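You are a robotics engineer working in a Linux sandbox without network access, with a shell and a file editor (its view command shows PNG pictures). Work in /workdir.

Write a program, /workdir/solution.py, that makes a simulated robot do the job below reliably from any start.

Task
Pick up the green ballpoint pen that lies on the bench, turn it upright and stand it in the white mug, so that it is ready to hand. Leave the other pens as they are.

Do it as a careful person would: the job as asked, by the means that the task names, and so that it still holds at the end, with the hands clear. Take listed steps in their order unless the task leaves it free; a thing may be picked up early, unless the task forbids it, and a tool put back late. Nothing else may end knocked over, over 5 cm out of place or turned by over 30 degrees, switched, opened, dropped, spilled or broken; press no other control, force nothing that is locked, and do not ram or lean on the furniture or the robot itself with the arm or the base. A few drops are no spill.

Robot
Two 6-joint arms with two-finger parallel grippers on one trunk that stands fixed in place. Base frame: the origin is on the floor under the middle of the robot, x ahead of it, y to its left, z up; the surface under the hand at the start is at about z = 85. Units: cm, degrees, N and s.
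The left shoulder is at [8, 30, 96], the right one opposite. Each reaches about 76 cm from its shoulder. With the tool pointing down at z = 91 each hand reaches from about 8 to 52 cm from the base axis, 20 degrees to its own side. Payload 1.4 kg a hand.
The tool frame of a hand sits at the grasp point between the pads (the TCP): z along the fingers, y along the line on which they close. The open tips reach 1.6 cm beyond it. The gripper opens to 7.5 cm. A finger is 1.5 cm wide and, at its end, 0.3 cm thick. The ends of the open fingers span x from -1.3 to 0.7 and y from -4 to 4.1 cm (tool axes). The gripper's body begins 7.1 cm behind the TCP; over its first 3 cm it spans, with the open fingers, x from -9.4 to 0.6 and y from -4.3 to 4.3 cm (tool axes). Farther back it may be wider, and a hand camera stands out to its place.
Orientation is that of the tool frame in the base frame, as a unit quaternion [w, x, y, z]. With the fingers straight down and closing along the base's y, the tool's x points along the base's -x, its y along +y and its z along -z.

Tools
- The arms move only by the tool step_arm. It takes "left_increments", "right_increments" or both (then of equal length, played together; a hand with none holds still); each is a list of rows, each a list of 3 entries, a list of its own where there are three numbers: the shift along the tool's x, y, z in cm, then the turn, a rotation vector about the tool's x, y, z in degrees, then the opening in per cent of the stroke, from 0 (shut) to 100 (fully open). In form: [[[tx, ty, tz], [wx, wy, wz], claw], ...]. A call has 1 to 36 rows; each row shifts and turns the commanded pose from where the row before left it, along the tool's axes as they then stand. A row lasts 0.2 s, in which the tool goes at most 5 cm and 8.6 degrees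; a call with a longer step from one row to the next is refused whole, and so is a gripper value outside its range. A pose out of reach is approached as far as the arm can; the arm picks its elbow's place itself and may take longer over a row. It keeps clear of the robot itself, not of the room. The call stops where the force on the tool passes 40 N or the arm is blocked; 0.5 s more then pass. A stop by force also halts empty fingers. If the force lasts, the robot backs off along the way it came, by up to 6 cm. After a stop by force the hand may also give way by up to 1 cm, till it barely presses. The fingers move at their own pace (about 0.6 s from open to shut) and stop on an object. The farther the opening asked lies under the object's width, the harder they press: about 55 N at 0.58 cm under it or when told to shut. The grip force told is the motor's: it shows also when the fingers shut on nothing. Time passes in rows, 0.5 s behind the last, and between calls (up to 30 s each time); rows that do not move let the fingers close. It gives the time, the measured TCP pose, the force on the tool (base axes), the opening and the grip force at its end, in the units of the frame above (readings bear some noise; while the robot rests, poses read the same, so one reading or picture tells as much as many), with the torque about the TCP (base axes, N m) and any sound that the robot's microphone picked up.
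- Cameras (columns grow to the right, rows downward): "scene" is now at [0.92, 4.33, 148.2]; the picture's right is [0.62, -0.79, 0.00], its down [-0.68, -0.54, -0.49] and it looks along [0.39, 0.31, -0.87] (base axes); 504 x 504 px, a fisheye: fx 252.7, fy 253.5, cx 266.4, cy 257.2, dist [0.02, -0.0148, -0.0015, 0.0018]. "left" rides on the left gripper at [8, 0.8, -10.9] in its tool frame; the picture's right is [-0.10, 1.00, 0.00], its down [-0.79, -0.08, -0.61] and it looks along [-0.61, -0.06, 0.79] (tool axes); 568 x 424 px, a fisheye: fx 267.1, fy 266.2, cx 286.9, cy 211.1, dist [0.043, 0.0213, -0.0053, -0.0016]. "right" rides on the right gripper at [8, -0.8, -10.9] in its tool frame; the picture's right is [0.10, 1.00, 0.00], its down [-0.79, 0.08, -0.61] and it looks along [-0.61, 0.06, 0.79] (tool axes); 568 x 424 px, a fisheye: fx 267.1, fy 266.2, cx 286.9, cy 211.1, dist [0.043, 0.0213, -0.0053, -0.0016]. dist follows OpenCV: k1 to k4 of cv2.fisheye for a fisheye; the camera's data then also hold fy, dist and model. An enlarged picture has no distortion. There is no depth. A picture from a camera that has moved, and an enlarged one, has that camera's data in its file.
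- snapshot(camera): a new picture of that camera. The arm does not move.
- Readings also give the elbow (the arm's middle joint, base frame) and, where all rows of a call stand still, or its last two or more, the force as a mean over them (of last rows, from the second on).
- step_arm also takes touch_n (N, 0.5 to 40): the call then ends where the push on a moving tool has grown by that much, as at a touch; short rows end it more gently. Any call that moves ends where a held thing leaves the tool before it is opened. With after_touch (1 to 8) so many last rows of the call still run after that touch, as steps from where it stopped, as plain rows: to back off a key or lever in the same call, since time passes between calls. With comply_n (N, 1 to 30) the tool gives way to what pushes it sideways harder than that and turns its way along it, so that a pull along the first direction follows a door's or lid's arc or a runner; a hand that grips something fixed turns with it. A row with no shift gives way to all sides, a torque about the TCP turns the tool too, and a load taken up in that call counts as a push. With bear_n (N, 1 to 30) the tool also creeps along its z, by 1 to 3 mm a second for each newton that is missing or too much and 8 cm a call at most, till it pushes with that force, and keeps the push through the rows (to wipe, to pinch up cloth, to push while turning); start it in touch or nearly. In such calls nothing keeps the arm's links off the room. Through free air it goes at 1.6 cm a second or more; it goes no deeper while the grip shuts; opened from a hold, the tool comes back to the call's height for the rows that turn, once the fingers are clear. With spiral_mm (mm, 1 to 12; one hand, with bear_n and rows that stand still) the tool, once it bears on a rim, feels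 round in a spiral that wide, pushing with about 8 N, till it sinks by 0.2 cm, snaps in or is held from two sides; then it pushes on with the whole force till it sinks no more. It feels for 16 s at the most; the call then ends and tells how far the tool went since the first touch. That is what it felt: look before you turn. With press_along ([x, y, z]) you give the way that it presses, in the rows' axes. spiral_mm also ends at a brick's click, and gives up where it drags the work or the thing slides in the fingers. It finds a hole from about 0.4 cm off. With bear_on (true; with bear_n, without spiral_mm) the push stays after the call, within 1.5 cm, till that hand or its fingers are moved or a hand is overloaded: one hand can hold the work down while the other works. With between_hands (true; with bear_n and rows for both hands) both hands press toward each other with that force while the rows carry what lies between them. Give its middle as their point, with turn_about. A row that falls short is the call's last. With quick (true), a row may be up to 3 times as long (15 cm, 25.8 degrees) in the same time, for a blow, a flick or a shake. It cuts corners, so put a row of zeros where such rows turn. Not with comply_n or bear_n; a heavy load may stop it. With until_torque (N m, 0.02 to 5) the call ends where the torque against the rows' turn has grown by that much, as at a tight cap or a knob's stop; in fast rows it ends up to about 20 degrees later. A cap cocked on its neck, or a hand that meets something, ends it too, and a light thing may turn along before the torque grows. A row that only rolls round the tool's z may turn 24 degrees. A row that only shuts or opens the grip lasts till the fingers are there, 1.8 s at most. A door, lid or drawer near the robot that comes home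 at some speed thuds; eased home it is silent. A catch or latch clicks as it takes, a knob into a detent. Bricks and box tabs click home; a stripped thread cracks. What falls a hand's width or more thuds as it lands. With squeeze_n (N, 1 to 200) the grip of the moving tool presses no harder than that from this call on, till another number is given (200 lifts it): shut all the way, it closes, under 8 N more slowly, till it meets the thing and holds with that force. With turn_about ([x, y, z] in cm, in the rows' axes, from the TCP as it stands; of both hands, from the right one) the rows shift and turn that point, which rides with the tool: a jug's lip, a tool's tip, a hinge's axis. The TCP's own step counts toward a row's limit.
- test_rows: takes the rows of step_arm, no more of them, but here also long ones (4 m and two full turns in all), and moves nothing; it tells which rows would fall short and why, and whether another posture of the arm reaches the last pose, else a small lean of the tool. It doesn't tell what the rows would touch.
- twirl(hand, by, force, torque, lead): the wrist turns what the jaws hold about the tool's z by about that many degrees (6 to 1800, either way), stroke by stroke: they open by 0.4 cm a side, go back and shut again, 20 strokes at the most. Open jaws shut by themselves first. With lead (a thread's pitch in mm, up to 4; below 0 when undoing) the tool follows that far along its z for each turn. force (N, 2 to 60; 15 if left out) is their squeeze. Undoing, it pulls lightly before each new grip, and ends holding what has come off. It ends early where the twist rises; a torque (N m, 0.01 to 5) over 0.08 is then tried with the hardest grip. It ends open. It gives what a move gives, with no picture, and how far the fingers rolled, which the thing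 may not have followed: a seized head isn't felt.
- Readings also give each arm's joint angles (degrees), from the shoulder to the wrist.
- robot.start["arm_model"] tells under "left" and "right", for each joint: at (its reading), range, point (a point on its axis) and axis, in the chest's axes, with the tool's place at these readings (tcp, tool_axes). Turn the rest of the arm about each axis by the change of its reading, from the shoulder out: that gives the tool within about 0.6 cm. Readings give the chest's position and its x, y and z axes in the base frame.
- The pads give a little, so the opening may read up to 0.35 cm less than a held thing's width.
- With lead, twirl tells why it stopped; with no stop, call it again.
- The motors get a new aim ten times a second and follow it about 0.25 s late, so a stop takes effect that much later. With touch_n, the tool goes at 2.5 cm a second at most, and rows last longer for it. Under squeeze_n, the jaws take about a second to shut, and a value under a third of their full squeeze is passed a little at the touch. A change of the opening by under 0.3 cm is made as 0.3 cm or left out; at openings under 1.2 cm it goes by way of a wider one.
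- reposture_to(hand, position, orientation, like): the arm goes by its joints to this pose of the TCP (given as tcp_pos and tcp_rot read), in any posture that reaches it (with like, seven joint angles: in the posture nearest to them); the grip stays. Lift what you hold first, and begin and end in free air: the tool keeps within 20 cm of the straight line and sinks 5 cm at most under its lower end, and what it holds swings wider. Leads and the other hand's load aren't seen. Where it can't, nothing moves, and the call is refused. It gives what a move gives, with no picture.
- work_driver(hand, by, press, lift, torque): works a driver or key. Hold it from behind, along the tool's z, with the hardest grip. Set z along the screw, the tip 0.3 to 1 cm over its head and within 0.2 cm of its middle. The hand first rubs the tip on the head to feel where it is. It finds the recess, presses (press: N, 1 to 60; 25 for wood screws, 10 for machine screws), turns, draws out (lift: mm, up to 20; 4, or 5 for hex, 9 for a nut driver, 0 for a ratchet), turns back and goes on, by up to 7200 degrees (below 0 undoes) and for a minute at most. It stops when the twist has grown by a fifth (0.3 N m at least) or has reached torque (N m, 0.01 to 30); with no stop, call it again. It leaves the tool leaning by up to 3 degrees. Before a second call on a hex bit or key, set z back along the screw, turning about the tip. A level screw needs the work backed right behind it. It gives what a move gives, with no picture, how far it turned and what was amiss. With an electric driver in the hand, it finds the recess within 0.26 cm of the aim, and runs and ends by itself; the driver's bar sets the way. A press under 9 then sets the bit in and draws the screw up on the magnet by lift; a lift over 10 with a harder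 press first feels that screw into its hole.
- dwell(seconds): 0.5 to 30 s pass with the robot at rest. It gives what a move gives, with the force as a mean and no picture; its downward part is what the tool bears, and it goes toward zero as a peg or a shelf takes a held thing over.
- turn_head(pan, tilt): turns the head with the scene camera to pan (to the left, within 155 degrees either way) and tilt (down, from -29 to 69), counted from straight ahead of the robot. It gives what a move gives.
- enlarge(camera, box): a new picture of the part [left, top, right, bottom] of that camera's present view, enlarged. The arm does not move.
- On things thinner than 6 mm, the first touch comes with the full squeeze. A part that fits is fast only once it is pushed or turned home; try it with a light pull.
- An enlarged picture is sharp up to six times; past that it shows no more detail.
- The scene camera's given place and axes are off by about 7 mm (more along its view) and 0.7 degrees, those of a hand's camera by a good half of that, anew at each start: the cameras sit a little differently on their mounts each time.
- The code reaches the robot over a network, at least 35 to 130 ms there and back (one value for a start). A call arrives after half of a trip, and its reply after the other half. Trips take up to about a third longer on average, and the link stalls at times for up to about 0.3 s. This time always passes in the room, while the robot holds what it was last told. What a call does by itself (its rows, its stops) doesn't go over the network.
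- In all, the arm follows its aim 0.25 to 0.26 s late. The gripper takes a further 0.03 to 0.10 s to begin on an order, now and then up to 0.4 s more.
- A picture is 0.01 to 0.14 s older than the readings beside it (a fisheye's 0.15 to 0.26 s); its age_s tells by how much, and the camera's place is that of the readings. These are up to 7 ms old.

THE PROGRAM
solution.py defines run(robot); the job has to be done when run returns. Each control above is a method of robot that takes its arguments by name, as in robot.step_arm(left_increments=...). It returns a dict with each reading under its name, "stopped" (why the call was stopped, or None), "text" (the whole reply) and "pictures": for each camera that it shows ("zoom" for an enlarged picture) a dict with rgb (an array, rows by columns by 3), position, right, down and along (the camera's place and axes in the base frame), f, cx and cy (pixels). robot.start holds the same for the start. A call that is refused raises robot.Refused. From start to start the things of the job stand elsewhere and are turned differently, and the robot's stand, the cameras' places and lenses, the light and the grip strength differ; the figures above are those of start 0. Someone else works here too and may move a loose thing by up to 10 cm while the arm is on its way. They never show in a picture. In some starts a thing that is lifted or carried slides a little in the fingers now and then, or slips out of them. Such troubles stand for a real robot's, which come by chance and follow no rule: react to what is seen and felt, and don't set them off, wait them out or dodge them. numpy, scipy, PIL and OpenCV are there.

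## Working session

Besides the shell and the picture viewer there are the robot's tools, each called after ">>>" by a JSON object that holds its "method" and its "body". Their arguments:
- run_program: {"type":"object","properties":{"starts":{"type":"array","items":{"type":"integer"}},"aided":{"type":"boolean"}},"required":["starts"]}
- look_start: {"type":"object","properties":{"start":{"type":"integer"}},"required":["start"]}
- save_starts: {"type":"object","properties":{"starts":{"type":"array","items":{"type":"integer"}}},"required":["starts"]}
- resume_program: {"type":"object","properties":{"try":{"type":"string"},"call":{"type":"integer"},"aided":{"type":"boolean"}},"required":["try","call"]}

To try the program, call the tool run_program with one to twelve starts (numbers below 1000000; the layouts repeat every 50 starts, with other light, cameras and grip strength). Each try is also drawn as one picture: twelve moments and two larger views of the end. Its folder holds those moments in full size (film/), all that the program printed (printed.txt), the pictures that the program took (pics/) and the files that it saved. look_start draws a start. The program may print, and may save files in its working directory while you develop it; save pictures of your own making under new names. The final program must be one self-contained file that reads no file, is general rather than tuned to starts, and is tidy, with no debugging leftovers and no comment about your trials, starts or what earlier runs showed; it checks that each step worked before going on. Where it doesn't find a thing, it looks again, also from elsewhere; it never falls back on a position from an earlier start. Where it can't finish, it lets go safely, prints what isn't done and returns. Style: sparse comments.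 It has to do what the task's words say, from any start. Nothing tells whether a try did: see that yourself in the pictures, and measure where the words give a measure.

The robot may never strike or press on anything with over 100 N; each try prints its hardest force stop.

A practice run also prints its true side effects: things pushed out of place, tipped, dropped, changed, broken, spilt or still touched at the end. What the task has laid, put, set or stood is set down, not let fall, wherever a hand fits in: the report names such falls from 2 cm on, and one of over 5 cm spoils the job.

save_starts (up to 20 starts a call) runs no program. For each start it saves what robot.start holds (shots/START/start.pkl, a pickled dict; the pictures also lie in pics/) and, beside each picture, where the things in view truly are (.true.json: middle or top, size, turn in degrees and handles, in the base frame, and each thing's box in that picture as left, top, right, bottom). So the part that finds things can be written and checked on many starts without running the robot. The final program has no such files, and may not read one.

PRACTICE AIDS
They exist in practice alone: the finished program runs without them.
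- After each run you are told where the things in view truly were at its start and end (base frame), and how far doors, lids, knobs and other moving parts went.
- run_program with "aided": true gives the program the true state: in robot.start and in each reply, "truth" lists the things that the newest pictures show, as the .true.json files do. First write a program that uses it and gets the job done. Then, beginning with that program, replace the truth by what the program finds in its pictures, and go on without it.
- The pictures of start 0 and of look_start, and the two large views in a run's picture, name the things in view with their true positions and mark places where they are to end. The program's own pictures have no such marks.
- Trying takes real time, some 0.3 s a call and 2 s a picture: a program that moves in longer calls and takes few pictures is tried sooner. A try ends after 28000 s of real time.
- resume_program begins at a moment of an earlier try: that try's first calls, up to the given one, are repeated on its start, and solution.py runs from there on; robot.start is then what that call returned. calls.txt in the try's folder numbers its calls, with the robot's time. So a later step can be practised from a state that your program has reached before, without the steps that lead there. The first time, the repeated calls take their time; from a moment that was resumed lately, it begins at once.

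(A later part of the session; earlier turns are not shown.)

```bash
cd /workdir; ls -R runs/005_start0; cat runs/005_start0/printed.txt | cut -c1-600; cat runs/005_start0/calls.txt; python3 -c "
from PIL import Image
import glob
ims=[Image.open(f) for f in sorted(glob.glob('runs/005_start0/pics/*zoom*.png'))]
W=Image.new('RGB',(504*2,504*2))
for i,m in enumerate(ims): W.paste(m,(504*(i%2),504*(i//2)))
W.save('pics/m.png')
"
```

```text
runs/005_start0:
calls.txt
film
film.png
pics
printed.txt
solution.py

runs/005_start0/film:
00_0s.png
01_0s.png
02_0s.png
03_2s.png
04_2s.png
05_2s.png
06_2s.png
07_2s.png
08_2s.png
09_2s.png
10_2s.png
11_2s.png

runs/005_start0/pics:
000_left.json
000_left.png
000_right.json
000_right.png
000_scene.json
000_scene.png
002_scene.json
002_scene.png
003_zoom.json
003_zoom.png
004_zoom.json
004_zoom.png
005_zoom.json
005_zoom.png
006_zoom.json
006_zoom.png
['Refused', 'start']
clock: 1.5
left_tcp_pos: [30.68, 30.07, 88.37]
left_tcp_rot: [0.002, -0.001, 1.0, -0.003]
left_ft_force: [0.9, 0.1, 0.5]
left_wrist_torque: [-0.02, -0.01, 0.03]
left_gripper_width: 7.51
left_gripper_force: 0.1
left_joint angles: [-0.4, 8.0, 0.0, 118.4, 53.3, 89.7, -0.2]
left_elbow: [11.69, 30.0, 122.07]
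right_tcp_pos: [39.71, -30.12, 88.4]
right_tcp_rot: [0.001, -0.003, 1.0, -0.003]
right_ft_force: [1.0, -0.5, 0.5]
right_wrist_torque: [0.01, 0.0, 0.01]
right_gripper_width: 7.51
right_gripper_force: 0.0
right_joint angles: [0.1, 26.8, 0.0, 93.4, 59.7, 90.4, -0.3]
right_elbow: [19.91, -29.99, 119.61]
chest position: [-0.01, -0.01, 95.98]
chest axes: [[1.0, 0.0, 0.0], [0.0, 1.0, 0.0], [0.0, 0.0, 1.0]]
head pan, tilt: [0.1, 48.0] dict_keys(['stopped', 'text', 'clock', 'left_tcp_pos', 'left_tcp_rot', 'left_ft_force', 'left_wrist_torque', 'left_gripper_width', 'left_gripper_force', 'left_joint angles', 'left_elbow', 'right_tcp_pos', 'right_tcp_rot', 'right_ft_force', 'right_wrist_torque', 'right_gripper_width', 'right_gripper_force', 'right_joint angles', 'right_elbow', 'chest position', 'chest axes', 'head pan, tilt', 'truth', 'pictures']) []
taken dict_keys(['stopped', 'text', 'taken', 'truth', 'pictures'])
5.87 times; it has an f, cx and cy of its own {'position': array([3.8300e+00, 1.0000e-02, 1.4989e+02]), 'right': array([ 0.0013, -1.    ,  0.    ]), 'down': array([-0.7426, -0.001 , -0.6697]), 'along': array([ 0.6697,  0.0009, -0.7426]), 'f': 1484.3, 'cx': 162.8, 'cy': 240.8, 'age_s': 0.256, 'rgb': (504, 504, 3)}
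[{'name': 'blank ballpoint pen', 'centre': [60.6, -5.1, 85.8], 'size': [1.5, 1.0, 12.7], 'yaw': 85.0, 'tilt': 89, 'foot_top_z': [84.8, 86.8]}, {'name': 'mug', 'centre': [45.4, 22.4, 89.7], 'size': [11.6, 7.8, 9.5], 'yaw': 177.0, 'tilt': 0, 'foot_top_z': [85.0, 94.5], 'handles': [[40.1, 22.7, 90.5]]}, {'name': 'blank ballpoint pen', 'centre': [61.3, -19.9, 85.7], 'size': [1.5, 1.0, 12.7], 'yaw': -90.0, 'tilt': 90, 'foot_top_z': [84.9, 86.6]}, {'name': 'pen button', 'centre': [68.2, -19.9, 85.5], 'moves': 'slides', 'axis': [-1.0, 0.0, 0.0], 'now': -0.0, 'shut_open': [0.0, 0.5]}, {'name': 'pen bu
5.23 times; it has an f, cx and cy of its own {'position': array([3.8300e+00, 1.0000e-02, 1.4989e+02]), 'right': array([ 0.0013, -1.    ,  0.    ]), 'down': array([-0.7426, -0.001 , -0.6697]), 'along': array([ 0.6697,  0.0009, -0.7426]), 'f': 1321.4, 'cx': 679.2, 'cy': 73.4, 'age_s': 0.229, 'rgb': (504, 504, 3)}
[{'name': 'blank ballpoint pen', 'centre': [60.6, -5.1, 85.8], 'size': [1.5, 1.0, 12.7], 'yaw': 85.0, 'tilt': 89, 'foot_top_z': [84.8, 86.8]}, {'name': 'mug', 'centre': [45.4, 22.4, 89.7], 'size': [11.6, 7.8, 9.5], 'yaw': 177.0, 'tilt': 0, 'foot_top_z': [85.0, 94.5], 'handles': [[40.1, 22.7, 90.5]]}, {'name': 'blank ballpoint pen', 'centre': [61.3, -19.9, 85.7], 'size': [1.5, 1.0, 12.7], 'yaw': -90.0, 'tilt': 90, 'foot_top_z': [84.9, 86.6]}, {'name': 'pen case lid', 'centre': [71.8, 26.0, 86.9], 'handles': [[69.7, 26.0, 86.9]], 'moves': 'turns', 'axis': [0.0, 1.0, 0.0], 'pivot': [74.1, 26.0, 8
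2.00 times; it has an f, cx and cy of its own {'position': array([3.8300e+00, 1.0000e-02, 1.4989e+02]), 'right': array([ 0.0013, -1.    ,  0.    ]), 'down': array([-0.7426, -0.0009, -0.6697]), 'along': array([ 0.6697,  0.0009, -0.7426]), 'f': 505.7, 'cx': 252.8, 'cy': 244.4, 'age_s': 0.256, 'rgb': (504, 504, 3)}
[{'name': 'blank ballpoint pen', 'centre': [60.6, -5.1, 85.8], 'size': [1.5, 1.0, 12.7], 'yaw': 85.0, 'tilt': 89, 'foot_top_z': [84.8, 86.8]}, {'name': 'mug', 'centre': [45.4, 22.4, 89.7], 'size': [11.6, 7.8, 9.5], 'yaw': 177.0, 'tilt': 0, 'foot_top_z': [85.0, 94.5], 'handles': [[40.1, 22.7, 90.5]]}, {'name': 'blank ballpoint pen', 'centre': [61.3, -19.9, 85.7], 'size': [1.5, 1.0, 12.7], 'yaw': -90.0, 'tilt': 90, 'foot_top_z': [84.9, 86.6]}, {'name': 'pen button', 'centre': [68.2, -19.9, 85.5], 'moves': 'slides', 'axis': [-1.0, 0.0, 0.0], 'now': -0.0, 'shut_open': [0.0, 0.5]}, {'name': 'pen bu
1.69 times; it has an f, cx and cy of its own {'position': array([3.8300e+00, 1.0000e-02, 1.4989e+02]), 'right': array([ 0.0013, -1.    ,  0.    ]), 'down': array([-0.7426, -0.0009, -0.6697]), 'along': array([ 0.6697,  0.0008, -0.7426]), 'f': 427.0, 'cx': 101.6, 'cy': 384.2, 'age_s': 0.249, 'rgb': (504, 504, 3)}
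[{'name': 'blank ballpoint pen', 'centre': [60.6, -5.1, 85.8], 'size': [1.5, 1.0, 12.7], 'yaw': 85.0, 'tilt': 89, 'foot_top_z': [84.8, 86.8]}, {'name': 'mug', 'centre': [45.4, 22.4, 89.7], 'size': [11.6, 7.8, 9.5], 'yaw': 177.0, 'tilt': 0, 'foot_top_z': [85.0, 94.5], 'handles': [[40.1, 22.7, 90.5]]}, {'name': 'blank ballpoint pen', 'centre': [61.3, -19.9, 85.7], 'size': [1.5, 1.0, 12.7], 'yaw': -90.0, 'tilt': 90, 'foot_top_z': [84.9, 86.6]}, {'name': 'pen case lid', 'centre': [71.8, 26.0, 86.9], 'handles': [[69.7, 26.0, 86.9]], 'moves': 'turns', 'axis': [0.0, 1.0, 0.0], 'pivot': [74.1, 26.0, 8
1 1.5 s turn_head
2 1.6 s snapshot
3 1.6 s enlarge
4 1.6 s enlarge
5 1.7 s enlarge
6 1.8 s enlarge
```

View /workdir/pics/m.png

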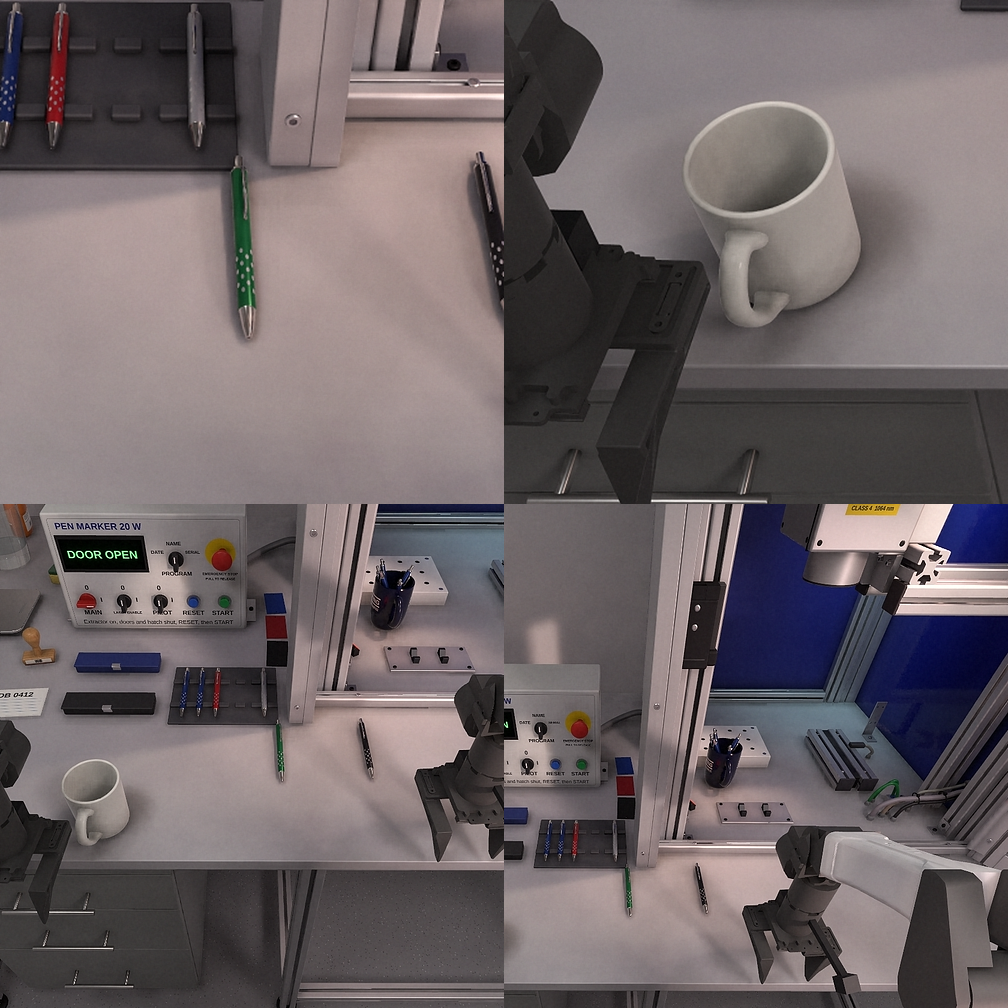

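View /workdir/runs/005_start0/film.png

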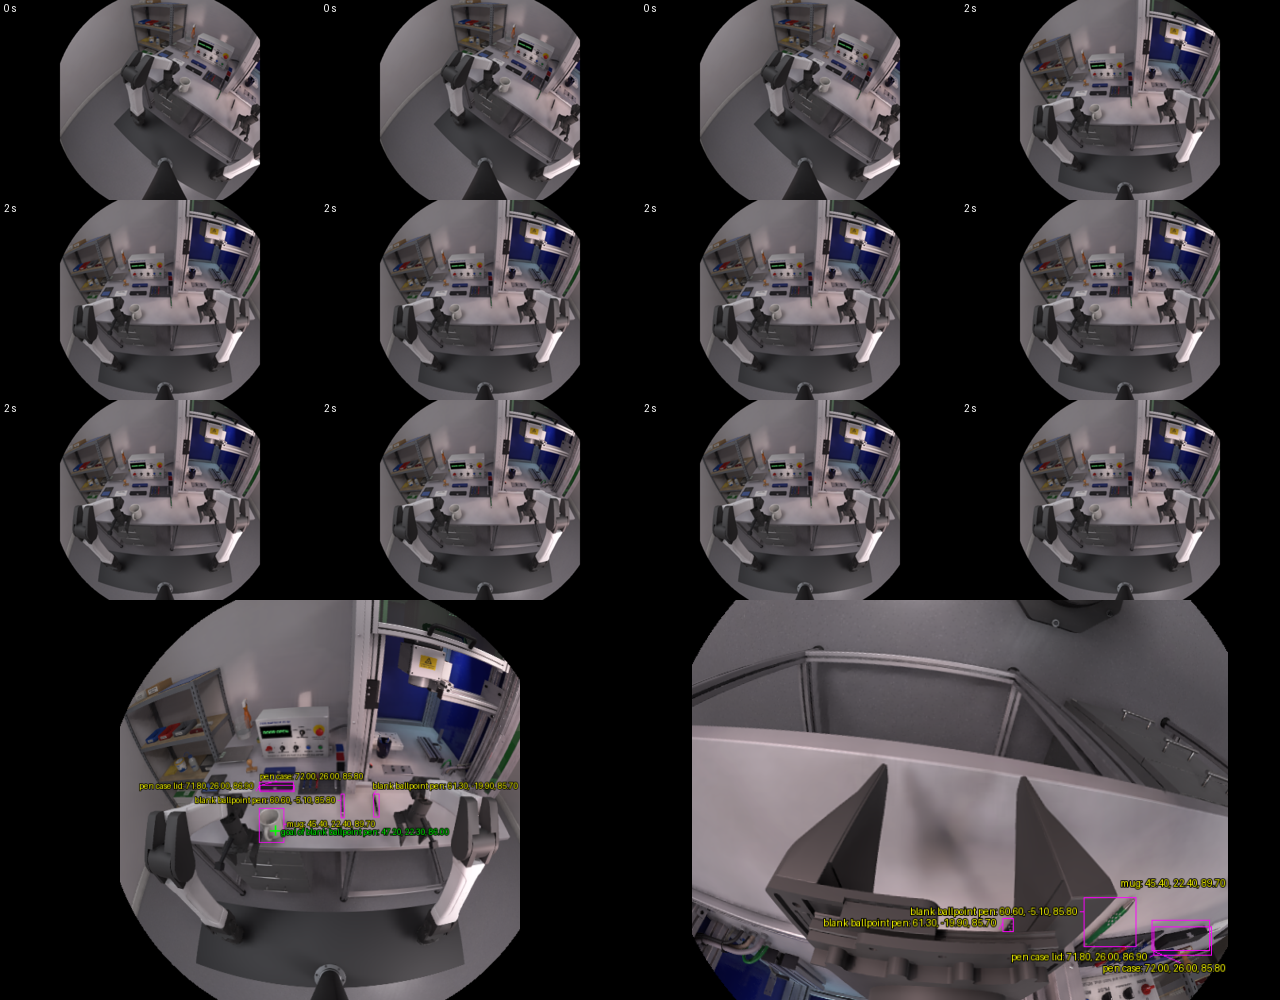

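```bash
cd /workdir; mkdir -p dev; cat > solution.py <<'EOF'
import numpy as np, cv2, pickle
from scipy.spatial.transform import Rotation as Rot
def proj(p, P):
    d = np.asarray(P, float) - p['position']
    v = np.array([d @ p['right'], d @ p['down'], d @ p['along']])
    r = np.hypot(v[0], v[1]); th = np.arctan2(r, v[2]); k = p['dist']
    td = th*(1+k[0]*th**2+k[1]*th**4+k[2]*th**6+k[3]*th**8)
    return np.array([p['cx']+p['f']*td*v[0]/r, p['cy']+p['fy']*td*v[1]/r])
def pose(r, h):
    q = r[h+'_tcp_rot']
    return np.array(r[h+'_tcp_pos']), Rot.from_quat([q[1],q[2],q[3],q[0]]).as_matrix()
D = np.diag([-1.,1,-1])
def ori(yaw, tilt, roll=0):
    return Rot.from_euler('z', yaw, degrees=True).as_matrix() @ Rot.from_euler('y', -tilt, degrees=True).as_matrix() @ D @ Rot.from_euler('z', roll, degrees=True).as_matrix()
def rows(p0,R0,p1,R1,claw,v=3,w=7):
    rv = Rot.from_matrix(R0.T@R1).as_rotvec()
    n = int(max(1,np.ceil(np.linalg.norm(p1-p0)/v), np.ceil(np.degrees(np.linalg.norm(rv))/w)))
    out=[]; R=R0
    for i in range(n):
        out.append([(R.T@(p1-p0)/n).tolist(), np.degrees(rv/n).tolist(), claw])
        R = R@Rot.from_rotvec(rv/n).as_matrix()
    return out
def run(robot):
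    log=[]
    r = robot.turn_head(pan=0, tilt=48)
    s = robot.snapshot(camera='scene')['pictures']['scene']
    cmd = {h: pose(r,h) for h in ('left','right')}
    def go(h,p,R,claw):
        p=np.array(p,float)
        r = robot.step_arm(**{h+'_increments': rows(*cmd[h],p,R,claw)})
        cmd[h]=(p,R)
        pm,Rm = pose(r,h)
        print(h, r['clock'], 'cmd',p,'err',(pm-p).round(2), np.degrees(Rot.from_matrix(Rm@R.T).as_rotvec()).round(1), r['stopped'], r[h+'_joint angles'], r[h+'_ft_force'], r[h+'_gripper_width'], list(r['pictures']))
        return r
    def shot(h, r):
        pm,Rm = pose(r,h)
        c = proj(s, pm+Rm@np.array([-2,0,-8])); hh=75
        z = robot.enlarge(camera='scene', box=[int(c[0]-hh), int(c[1]-hh), int(c[0]+hh), int(c[1]+hh)])
        w = robot.snapshot(camera=h)
        log.append((h,{k:v for k,v in r.items() if k!='pictures'},z['pictures']['zoom'],w['pictures'][h]))
    go('right',[40,-30,100],ori(0,0),100)
    r=go('right',[45,-5,105],ori(20,30),100); print(r['text']); shot('right',r)
    r=go('right',[45,5,110],ori(80,90),100); shot('right',r)
    r=go('right',[45,5,110],ori(80,90),30); shot('right',r)
    r=go('right',[45,5,110],ori(80,90,55),0); shot('right',r)
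    r=go('right',[45,5,110],ori(80,90,-40),100); shot('right',r)
    r=go('right',[45,5,110],ori(80,90,-110),30); shot('right',r)
    r=go('right',[55,-5,100],ori(0,30),40); shot('right',r)
    r=go('right',[56,-5,92],ori(0,30),40); shot('right',r)
    pickle.dump(log,open('log.pkl','wb'))
EOF
```

```text
(no output)
```

>>> {"method": "run_program", "body": {"starts": [0], "aided": true}}

```text
start 0: the program ran to its end; ended at 25 s after 27 calls; force stops 0; side effects: none; picture: runs/006_start0/film.png
truly, at the start (base frame, cm): blank ballpoint pen middle [60.6, -5.1, 85.8], turned 85.0 degrees; mug middle [45.4, 22.4, 89.7], turned 177.0 degrees; blank ballpoint pen middle [61.3, -19.9, 85.7], turned -90.0 degrees; pen case lid middle [71.8, 26.0, 86.9], turned to -0.0 degrees (shut 0.0, open 100.0); pen case middle [72.0, 26.0, 85.8], turned -90.0 degrees
truly, at the end (base frame, cm): blank ballpoint pen middle [60.6, -5.1, 85.8], turned 85.0 degrees; mug middle [45.4, 22.4, 89.7], turned 177.0 degrees; blank ballpoint pen middle [61.3, -19.9, 85.7], turned -90.0 degrees; blank ballpoint pen middle [74.9, -2.4, 86.2], turned -90.0 degrees; pen tray middle [75.5, 5.0, 85.5], turned -90.0 degrees; blank ballpoint pen middle [74.9, 6.4, 86.2], turned 90.0 degrees; blank ballpoint pen middle [74.9, 9.6, 86.2], turned -90.0 degrees; blank ballpoint pen middle [74.9, 12.6, 86.2], turned -90.0 degrees; pen button middle [81.8, 6.5, 86.0], slid to -0.0 (shut 0.0, open 0.5); pen button middle [81.8, 9.5, 86.0], slid to -0.0 (shut 0.0, open 0.5); pen button middle [81.8, 12.5, 86.0], slid to -0.0 (shut 0.0, open 0.5); aluminium name plate middle [88.5, -5.5, 85.1], turned -2.0 degrees; pen case lid middle [71.8, 26.0, 86.9], turned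 to -0.0 degrees (shut 0.0, open 100.0); pen case middle [72.0, 26.0, 85.8], turned -90.0 degrees; emergency stop middle [94.3, 5.6, 102.7], slid to 0.0 (shut 0.0, open 0.8); start button middle [96.4, 5.6, 92.1], slid to -0.0 (shut 0.0, open 0.5)
truly, parts that move: pen case lid turns from 0 (shut) to 100 (open) degrees: -0 at the start, -0 to -0 on the way, -0 at the end; pen button slides from 0 (shut) to 5 (open) mm: -0 at the start, -0 to -0 on the way, -0 at the end; emergency stop slides from 0 (shut) to 8 (open) mm: 0 at the start, 0 to 0 on the way, 0 at the end; start button slides from 0 (shut) to 5 (open) mm: -0 at the start, -0 to -0 on the way, -0 at the end
right 2.9 cmd [ 40. -30. 100.] err [-0.19 -0.11 -0.05] [-0.2 -0.3  0. ] None [-0.1, 25.1, 0.0, 69.3, 85.3, 90.2, -0.1] [-5.8, 1.1, -4.3] 7.51 []
right 5.3 cmd [ 45.  -5. 105.] err [-0.02  0.14  0.11] [ 0.2  0.3 -0. ] None [34.1, 29.5, 0.0, 52.8, 68.6, 96.7, 12.4] [-7.1, -5.3, -6.2] 7.51 []
clock: 5.3
left_tcp_pos: [30.67, 30.07, 88.37]
left_tcp_rot: [0.002, -0.001, 1.0, -0.003]
left_ft_force: [-0.4, 0.3, 0.2]
left_wrist_torque: [0.0, -0.06, -0.02]
left_gripper_width: 7.51
left_gripper_force: 0.0
left_joint angles: [-0.4, 8.0, 0.0, 118.4, 53.3, 89.7, -0.2]
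left_elbow: [11.69, 30.0, 122.07]
right_tcp_pos: [44.98, -4.86, 105.11]
right_tcp_rot: [0.253, -0.167, 0.952, 0.047]
right_ft_force: [-7.1, -5.3, -6.2]
right_wrist_torque: [0.02, -0.04, 0.03]
right_gripper_width: 7.51
right_gripper_force: 0.1
right_joint angles: [34.1, 29.5, 0.0, 52.8, 68.6, 96.7, 12.4]
right_elbow: [18.4, -21.62, 118.99]
right joints allow a turn about the tool's z of: [100.0, -130.0]
chest position: [-0.01, -0.01, 95.98]
chest axes: [[1.0, 0.0, 0.0], [0.0, 1.0, 0.0], [0.0, 0.0, 1.0]]
head pan, tilt: [0.1, 48.0]
right 8.6 cmd [ 45.   5. 110.] err [0.04 0.17 0.69] [ 0.2 -0.8 -0.2] None [27.6, 15.1, 0.0, 103.6, -29.2, 37.7, -0.4] [2.6, 1.3, 2.4] 7.51 []
right 9.8 cmd [ 45.   5. 110.] err [0.04 0.16 0.71] [ 0.2 -0.8 -0.2] None [27.5, 15.1, 0.0, 103.7, -29.3, 37.7, -0.4] [-0.4, 0.9, 1.5] 2.29 []
right 12.1 cmd [ 45.   5. 110.] err [-0.13  0.09  0.08] [-0.  -0.3 -0.3] None [24.6, 22.2, 0.0, 99.6, -31.7, 34.9, 54.7] [-3.5, -1.1, 0.1] 0.0 []
right 15.6 cmd [ 45.   5. 110.] err [ 0.38  0.09 -0.37] [-0.3  0.6  0.1] None [29.6, 12.5, 0.0, 110.9, -32.7, 39.4, -40.0] [4.8, 1.5, 1.4] 7.48 []
right 18.3 cmd [ 45.   5. 110.] err [0.06 0.04 0.56] [-0.  -0.3 -0.2] None [31.2, 13.7, 0.0, 120.1, -43.8, 41.3, -110.3] [0.7, 0.0, 3.0] 2.23 []
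right 23.8 cmd [ 55.  -5. 100.] err [-0.45  0.44  0.85] [-2.6 -5.8  4.7] None [31.2, 53.3, 0.0, 23.6, 71.3, 107.3, 20.9] [-8.6, -5.2, -3.9] 3.02 []
right 25.0 cmd [56. -5. 92.] err [ 0.16  0.13 -0.08] [-2.9 -4.6  4.3] None [30.0, 50.0, 0.0, 50.3, 48.9, 106.6, 20.2] [11.3, 8.4, 1.5] 3.02 []
```

```bash
cd /workdir; cat > dev/mont.py <<'EOF'
import sys,glob
from PIL import Image
def mont(files,out='/workdir/pics/m.png',cols=3,scale=1):
    ims=[Image.open(f).convert('RGB') if isinstance(f,str) else Image.fromarray(f) for f in files]
    if scale!=1: ims=[m.resize((int(m.width*scale),int(m.height*scale)),Image.LANCZOS) for m in ims]
    w=max(m.width for m in ims);h=max(m.height for m in ims)
    cols=min(cols,len(ims))
    W=Image.new('RGB',(w*cols,h*((len(ims)+cols-1)//cols)))
    for i,m in enumerate(ims): W.paste(m,(w*(i%cols),h*(i//cols)))
    W.save(out)
if __name__=='__main__':
    mont(sys.argv[4:],sys.argv[1],int(sys.argv[2]),float(sys.argv[3]))
EOF
ls runs/006_start0 runs/006_start0/pics; python3 dev/mont.py pics/m.png 3 1 $(ls runs/006_start0/pics/*zoom.png | head -6);  python3 dev/mont.py pics/m2.png 2 1 $(ls runs/006_start0/pics/*right.png | tail -4)
```

```text
runs/006_start0:
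calls.txt
film
film.png
log.pkl
pics
printed.txt
solution.py

runs/006_start0/pics:
000_left.json
000_left.png
000_right.json
000_right.png
000_scene.json
000_scene.png
002_scene.json
002_scene.png
005_zoom.json
005_zoom.png
006_right.json
006_right.png
009_zoom.json
009_zoom.png
010_right.json
010_right.png
012_zoom.json
012_zoom.png
013_right.json
013_right.png
015_zoom.json
015_zoom.png
016_right.json
016_right.png
019_zoom.json
019_zoom.png
020_right.json
020_right.png
022_zoom.json
022_zoom.png
023_right.json
023_right.png
026_zoom.json
026_zoom.png
027_right.json
027_right.png
029_zoom.json
029_zoom.png
030_right.json
030_right.png
```

View /workdir/pics/m.png

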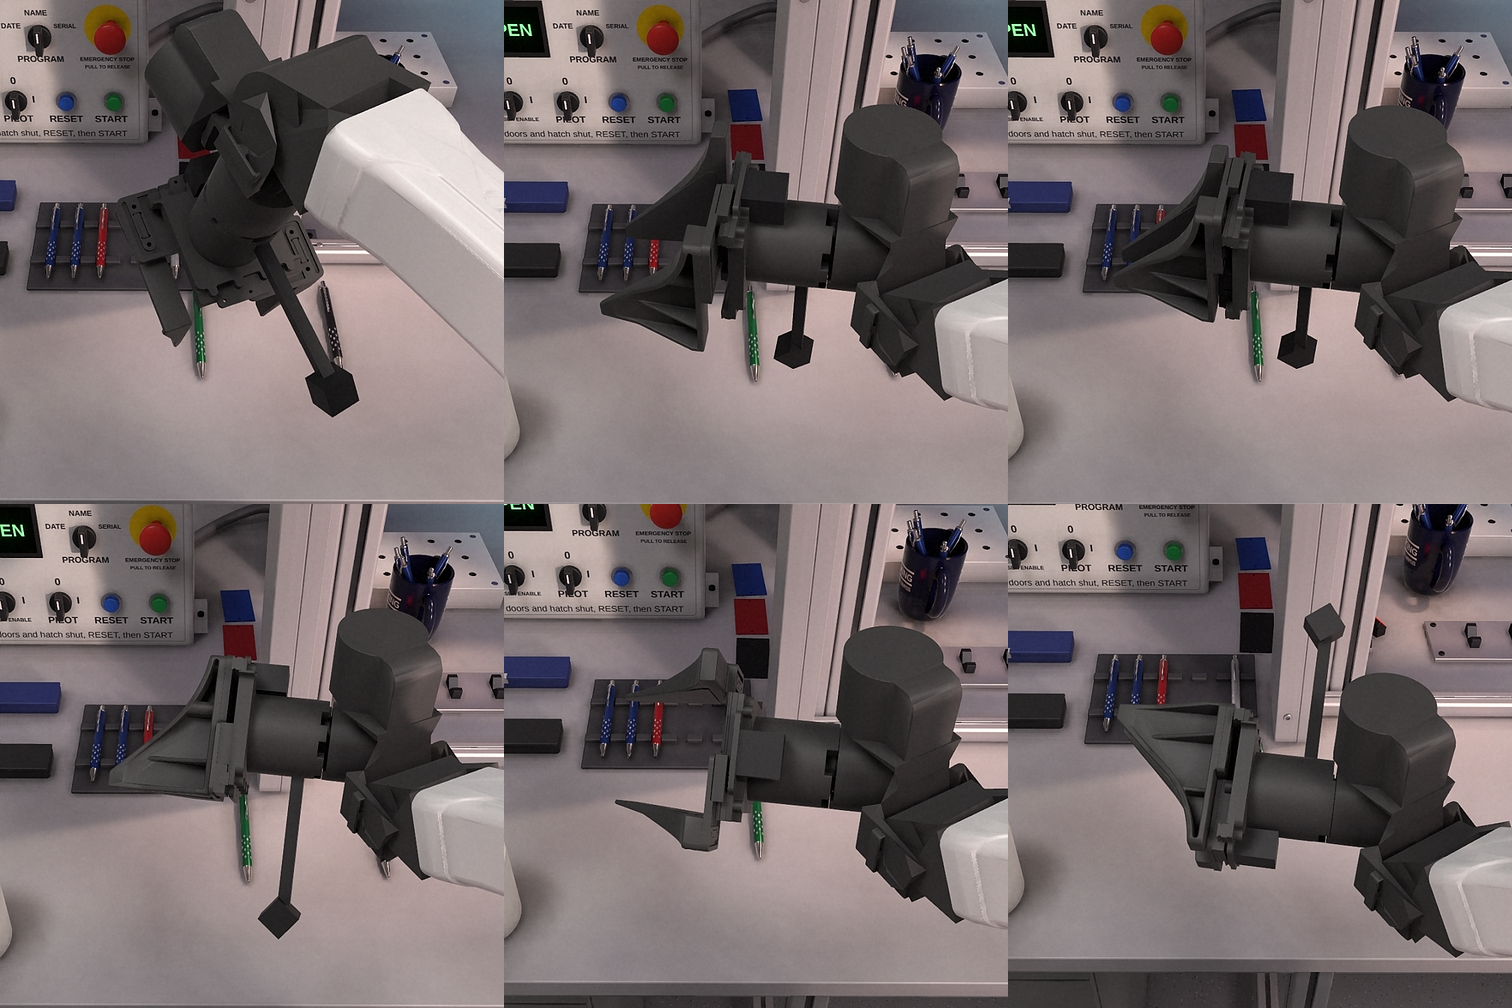

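View /workdir/pics/m2.png

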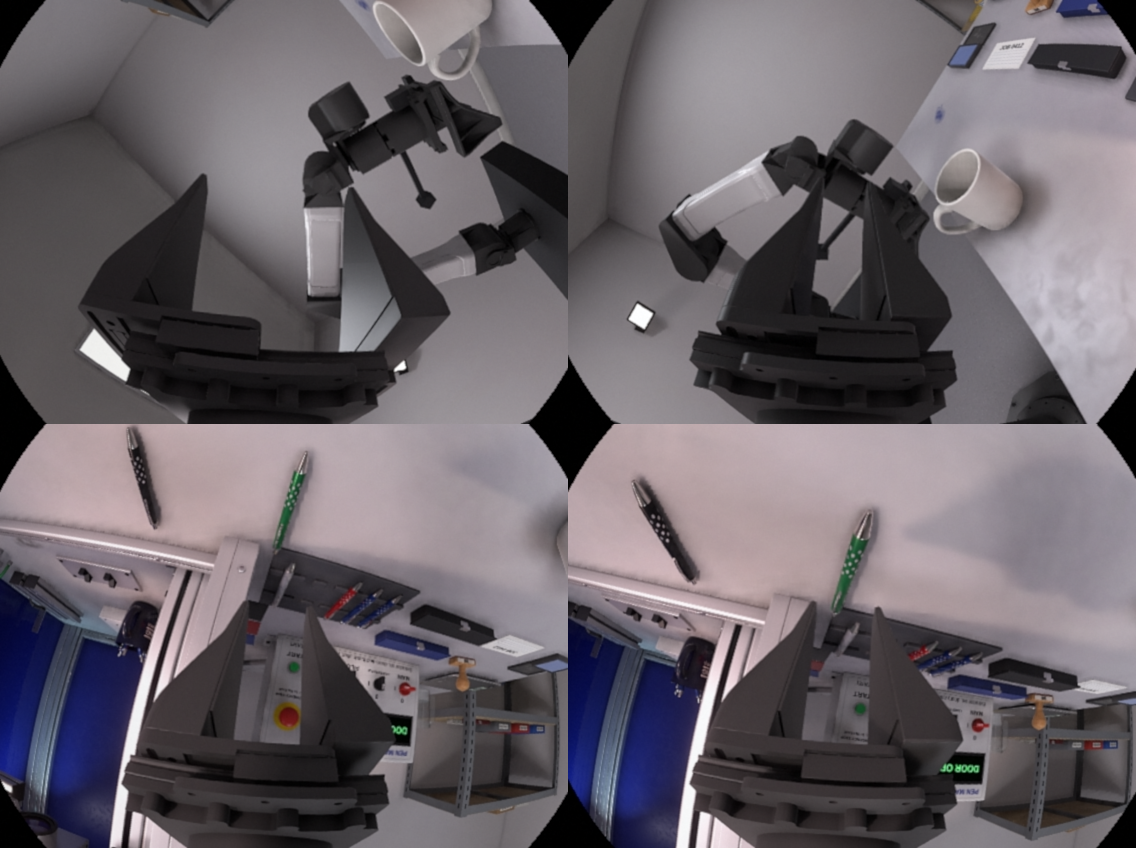

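```bash
cd /workdir; cat > dev/lib.py <<'EOF'
import numpy as np, cv2, pickle, json
from scipy.spatial.transform import Rotation as Rot
def proj(p, P):
    d = np.asarray(P, float) - np.array(p['position'])
    x,y,z = d @ np.array(p['right']), d @ np.array(p['down']), d @ np.array(p['along'])
    if 'dist' not in p:
        return np.stack([p['cx']+p['f']*x/z, p['cy']+p.get('fy',p['f'])*y/z],-1)
    r = np.hypot(x,y)+1e-12; th = np.arctan2(r, z); k = p['dist']
    td = th*(1+k[0]*th**2+k[1]*th**4+k[2]*th**6+k[3]*th**8)
    return np.stack([p['cx']+p['f']*td*x/r, p['cy']+p['fy']*td*y/r],-1)
def pose(r, h):
    q = r[h+'_tcp_rot']
    return np.array(r[h+'_tcp_pos']), Rot.from_quat([q[1],q[2],q[3],q[0]]).as_matrix()
D = np.diag([-1.,1,-1])
def ori(yaw, tilt, roll=0):
    return Rot.from_euler('z', yaw, degrees=True).as_matrix() @ Rot.from_euler('y', -tilt, degrees=True).as_matrix() @ D @ Rot.from_euler('z', roll, degrees=True).as_matrix()
def rect(pic, o, u, v, ur, vr, s=20):
    U,V=np.meshgrid(np.arange(ur[0],ur[1],1/s),np.arange(vr[0],vr[1],1/s))
    P=o+U[...,None]*u+V[...,None]*v
    m=proj(pic,P).astype(np.float32)
    return cv2.remap(pic['rgb'],m[...,0],m[...,1],cv2.INTER_CUBIC)
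EOF
cat > dev/g.py <<'EOF'
from lib import *
from mont import mont
log=pickle.load(open('../runs/006_start0/log.pkl','rb'))
out=[]
for i,(a,b,off) in ((3,(2,0,0)),(5,(2,0,0)),(4,(2,1,-2))):
    h,r,z,w=log[i]
    p,R=pose(r,h)
    print(R.T@(z['position']-p)/np.linalg.norm(z['position']-p))
    im=rect(z,p+off*R[:,0],R[:,a],R[:,b],(-28,4),(-16,12),20)
    im=(255*(im/255.)**.6).astype(np.uint8)
    for k in range(-28,4,2):
        cv2.line(im,((k+28)*20,0),((k+28)*20,600),(255,255,0) if k==0 else (0,160,160),1); cv2.putText(im,str(k),((k+28)*20,12),0,.4,(255,0,0))
    for k in range(-16,12,2):
        cv2.line(im,(0,(k+16)*20),(700,(k+16)*20),(255,255,0) if k==0 else (0,160,160),1); cv2.putText(im,str(k),(0,(k+16)*20),0,.4,(255,0,0))
    out.append(im)
mont(out,cols=2)
EOF
cd dev; python3 g.py
```

```text
[ 0.16030203  0.9635144  -0.2143438 ]
[-0.41226954 -0.88550604 -0.21427292]
[-0.97235536  0.09381673 -0.21383049]
```

View /workdir/pics/m.png

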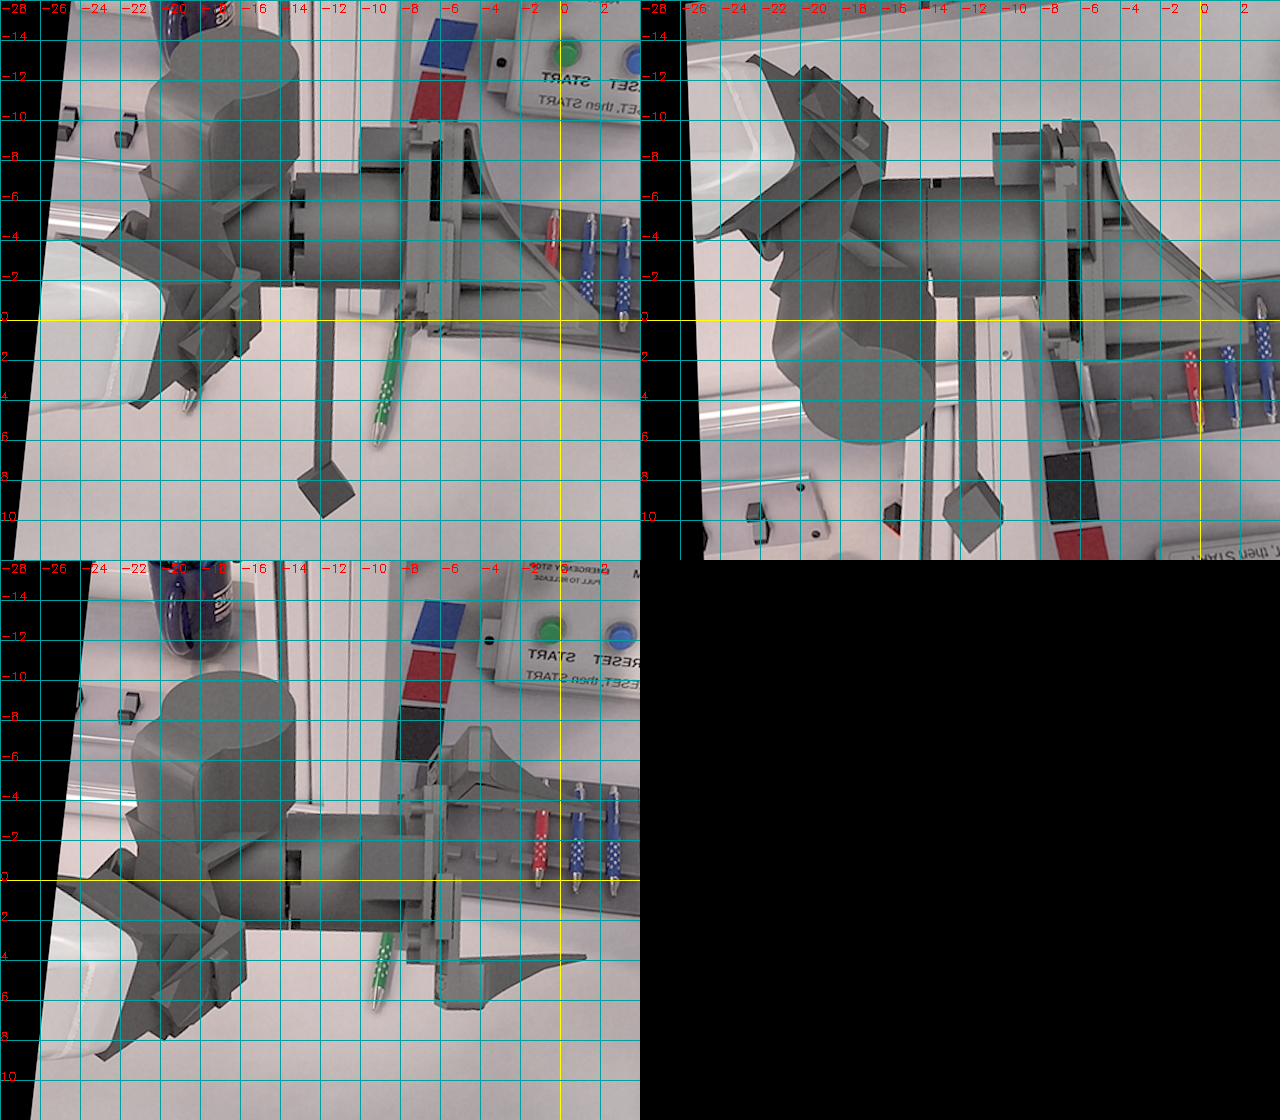

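```bash
cd /workdir/dev; cat > kin.py <<'EOF'
import numpy as np
from scipy.spatial.transform import Rotation as Rot
UP = np.array([0.0, 0.0, 1.0])
SIDE = {"left": 1.0, "right": -1.0}
UPPER, FORE, WRIST, ELBOW_BIAS = 26.4, 25.23, 7.38, 13.75
WRIST_IN_TOOL = np.array([-4.33, 0.0, -16.67])
LOW = np.array([-140.0, -88.0, 14.0, -88.0, -88.0, -118.0])
HIGH = np.array([140.0, 118.0, 175.0, 88.0, 88.0, 118.0])
def dot(a, b): return np.sum(a * b, axis=-1)
def col(a): return np.asarray(a)[..., None]
def arm_root(hand): return np.array([6.0, 30.0 * SIDE[hand], 96.0])
def arm_plane(yaw):
    c, s = np.cos(yaw), np.sin(yaw)
    return np.stack([c, s, 0 * c], -1), np.stack([-s, c, 0 * c], -1)
def solve_arm(hand, p, R):
    wrist = p + R @ WRIST_IN_TOOL - arm_root(hand)
    yaw = np.arctan2(wrist[..., 1], wrist[..., 0])
    out, side = arm_plane(yaw)
    x, z = R[..., 0], R[..., 2]
    pitch = np.arctan2(dot(z, out), z[..., 2]) % (2 * np.pi)
    link = col(np.sin(pitch)) * out + col(np.cos(pitch)) * UP
    joint = wrist - WRIST * link
    r, h = dot(joint, out) - 2.0, joint[..., 2]
    bend = np.arccos(np.clip((r * r + h * h - UPPER ** 2 - FORE ** 2) / (2 * UPPER * FORE), -1, 1))
    lift = np.arctan2(r, h) - np.arctan2(FORE * np.sin(bend), UPPER + FORE * np.cos(bend))
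    elbow = bend + np.radians(ELBOW_BIAS)
    hinge = np.cross(side, link)
    roll = np.arctan2(dot(x, np.cross(z, hinge)), dot(x, hinge))
    swing = np.arcsin(np.clip(dot(z, side), -1, 1))
    return np.degrees(np.stack([yaw, lift, elbow, pitch - lift - elbow, swing, roll], -1))
def margin(q): return np.minimum(q-LOW,HIGH-q).min(-1)
EOF
cat > t1.py <<'EOF'
from lib import *
from kin import *
log=pickle.load(open('../runs/006_start0/log.pkl','rb'))
for h,r,z,w in log:
    print(solve_arm(h,*pose(r,h)).round(1), r[h+'_joint angles'])
print('pick')
for px in (55.6,60.6,65.6):
  for py in (-5.1,-15.1):
    for hand in ('right','left'):
      print(px,py,hand,[(t,int(margin(solve_arm(hand,np.array([px-3,py,86.7]),ori(0,t)))),int(margin(solve_arm(hand,np.array([px-5,py,92]),ori(0,t))))) for t in (15,25,30,35,40,45)])
print('mug')
for m in ((41,12.7),(42.4,3.2),(47.2,22.3),(64.8,11.2),(54.5,-3.2),(51,26.2),(62.5,14.5),(55,-12)):
  for hand in ('left','right'):
    az=np.degrees(np.arctan2(m[1]-30*SIDE[hand],m[0]-6))
    print(m,hand,[(t,[min(int(margin(solve_arm(hand,np.array([*m,z]),ori(az+d,t)))) for z in (96.5,108)) for d in (0,-30*SIDE[hand])]) for t in (50,60,70,80)])
# bench edge
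z=json.load(open('../runs/005_start0/pics/005_zoom.json'))
def ray(p,u,v):
    return np.array(p['right'])*(u-p['cx'])/p['f']+np.array(p['down'])*(v-p['cy'])/p['f']+np.array(p['along'])
for name,(u,v) in dict(edge=(250,358),post_l=(288,219),post_r=(309,219),sill=(380,203),tray_l=(167,220),tray_r=(277,220),pen=(280,245)).items():
    d=ray(z,u,v); o=np.array(z['position']); print(name,(o+d*(85-o[2])/d[2]).round(1))
EOF
python3 t1.py
```

```text
[34.1 29.1 53.5 68.3 -6.7 12.4] [34.1, 29.5, 0.0, 52.8, 68.6, 96.7, 12.4]
[ 27.5  15.1 103.8 -29.4  52.3  -0.4] [27.6, 15.1, 0.0, 103.6, -29.2, 37.7, -0.4]
[ 27.5  15.1 103.8 -29.4  52.3  -0.4] [27.5, 15.1, 0.0, 103.7, -29.3, 37.7, -0.4]
[ 24.6  22.2  99.8 -32.   55.1  54.8] [24.6, 22.2, 0.0, 99.6, -31.7, 34.9, 54.7]
[ 29.5  12.6 111.  -32.9  50.6 -39.9] [29.6, 12.5, 0.0, 110.9, -32.7, 39.4, -40.0]
[  31.1   13.7  120.   -43.7   48.7 -110.3] [31.2, 13.7, 0.0, 120.1, -43.8, 41.3, -110.3]
[ 31.3  52.7  24.7  70.8 -17.3  20.9] [31.2, 53.3, 0.0, 23.6, 71.3, 107.3, 20.9]
[ 30.   49.7  50.9  48.6 -16.7  20.3] [30.0, 50.0, 0.0, 50.3, 48.9, 106.6, 20.2]
pick
55.6 -5.1 right [(15, 12, 5), (25, 39, 31), (30, 48, 40), (35, 57, 49), (40, 66, 57), (45, 65, 64)]
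55.6 -5.1 left [(15, 0, 0), (25, 0, 0), (30, 0, 0), (35, 28, 25), (40, 40, 38), (45, 50, 48)]
55.6 -15.1 right [(15, 31, 23), (25, 49, 41), (30, 58, 49), (35, 67, 58), (40, 73, 66), (45, 67, 68)]
55.6 -15.1 left [(15, 0, 0), (25, 0, 0), (30, 0, 0), (35, 0, 0), (40, 0, 0), (45, 0, 0)]
60.6 -5.1 right [(15, 0, 0), (25, 0, 0), (30, 30, 29), (35, 43, 42), (40, 53, 52), (45, 62, 61)]
60.6 -5.1 left [(15, 0, 0), (25, 0, 0), (30, 0, 0), (35, 0, 0), (40, 0, 0), (45, 26, 26)]
60.6 -15.1 right [(15, 0, 0), (25, 40, 33), (30, 51, 43), (35, 60, 53), (40, 70, 62), (45, 74, 71)]
60.6 -15.1 left [(15, 0, 0), (25, 0, 0), (30, 0, 0), (35, 0, 0), (40, 0, 0), (45, 0, 0)]
65.6 -5.1 right [(15, 0, 0), (25, 0, 0), (30, 0, 0), (35, 0, 0), (40, 26, 27), (45, 40, 41)]
65.6 -5.1 left [(15, 0, 0), (25, 0, 0), (30, 0, 0), (35, 0, 0), (40, 0, 0), (45, 0, 0)]
65.6 -15.1 right [(15, 0, 0), (25, 0, 0), (30, 24, 25), (35, 40, 41), (40, 51, 52), (45, 61, 61)]
65.6 -15.1 left [(15, 0, 0), (25, 0, 0), (30, 0, 0), (35, 0, 0), (40, 0, 0), (45, 0, 0)]
mug
(41, 12.7) left [(50, [49, 42]), (60, [37, 45]), (70, [27, 35]), (80, [18, 26])]
(41, 12.7) right [(50, [39, 22]), (60, [61, 50]), (70, [65, 51]), (80, [46, 48])]
(42.4, 3.2) left [(50, [51, 42]), (60, [50, 54]), (70, [40, 48]), (80, [32, 39])]
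(42.4, 3.2) right [(50, [49, 39]), (60, [60, 54]), (70, [49, 50]), (80, [41, 46])]
(47.2, 22.3) left [(50, [51, 43]), (60, [43, 50]), (70, [33, 41]), (80, [24, 32])]
(47.2, 22.3) right [(50, [0, 0]), (60, [0, 0]), (70, [30, 0]), (80, [51, 36])]
(64.8, 11.2) left [(50, [0, 0]), (60, [32, 0]), (70, [55, 41]), (80, [53, 49])]
(64.8, 11.2) right [(50, [0, 0]), (60, [0, 0]), (70, [0, 0]), (80, [15, 0])]
(54.5, -3.2) left [(50, [11, 0]), (60, [47, 32]), (70, [66, 52]), (80, [50, 48])]
(54.5, -3.2) right [(50, [38, 20]), (60, [60, 49]), (70, [65, 51]), (80, [46, 48])]
(51, 26.2) left [(50, [51, 42]), (60, [50, 54]), (70, [40, 48]), (80, [31, 39])]
(51, 26.2) right [(50, [0, 0]), (60, [0, 0]), (70, [0, 0]), (80, [12, 0])]
(62.5, 14.5) left [(50, [14, 0]), (60, [48, 33]), (70, [67, 52]), (80, [50, 48])]
(62.5, 14.5) right [(50, [0, 0]), (60, [0, 0]), (70, [0, 0]), (80, [13, 0])]
(55, -12) left [(50, [0, 0]), (60, [0, 0]), (70, [42, 23]), (80, [57, 47])]
(55, -12) right [(50, [47, 36]), (60, [66, 55]), (70, [57, 50]), (80, [44, 47])]
edge [40.4  0.5 85. ]
post_l [68.5 -6.3 85. ]
post_r [ 68.6 -10.1  85. ]
sill [ 72.8 -23.6  85. ]
tray_l [68.3 15.6 85. ]
tray_r [68.3 -4.3 85. ]
pen [62.2 -4.6 85. ]
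```

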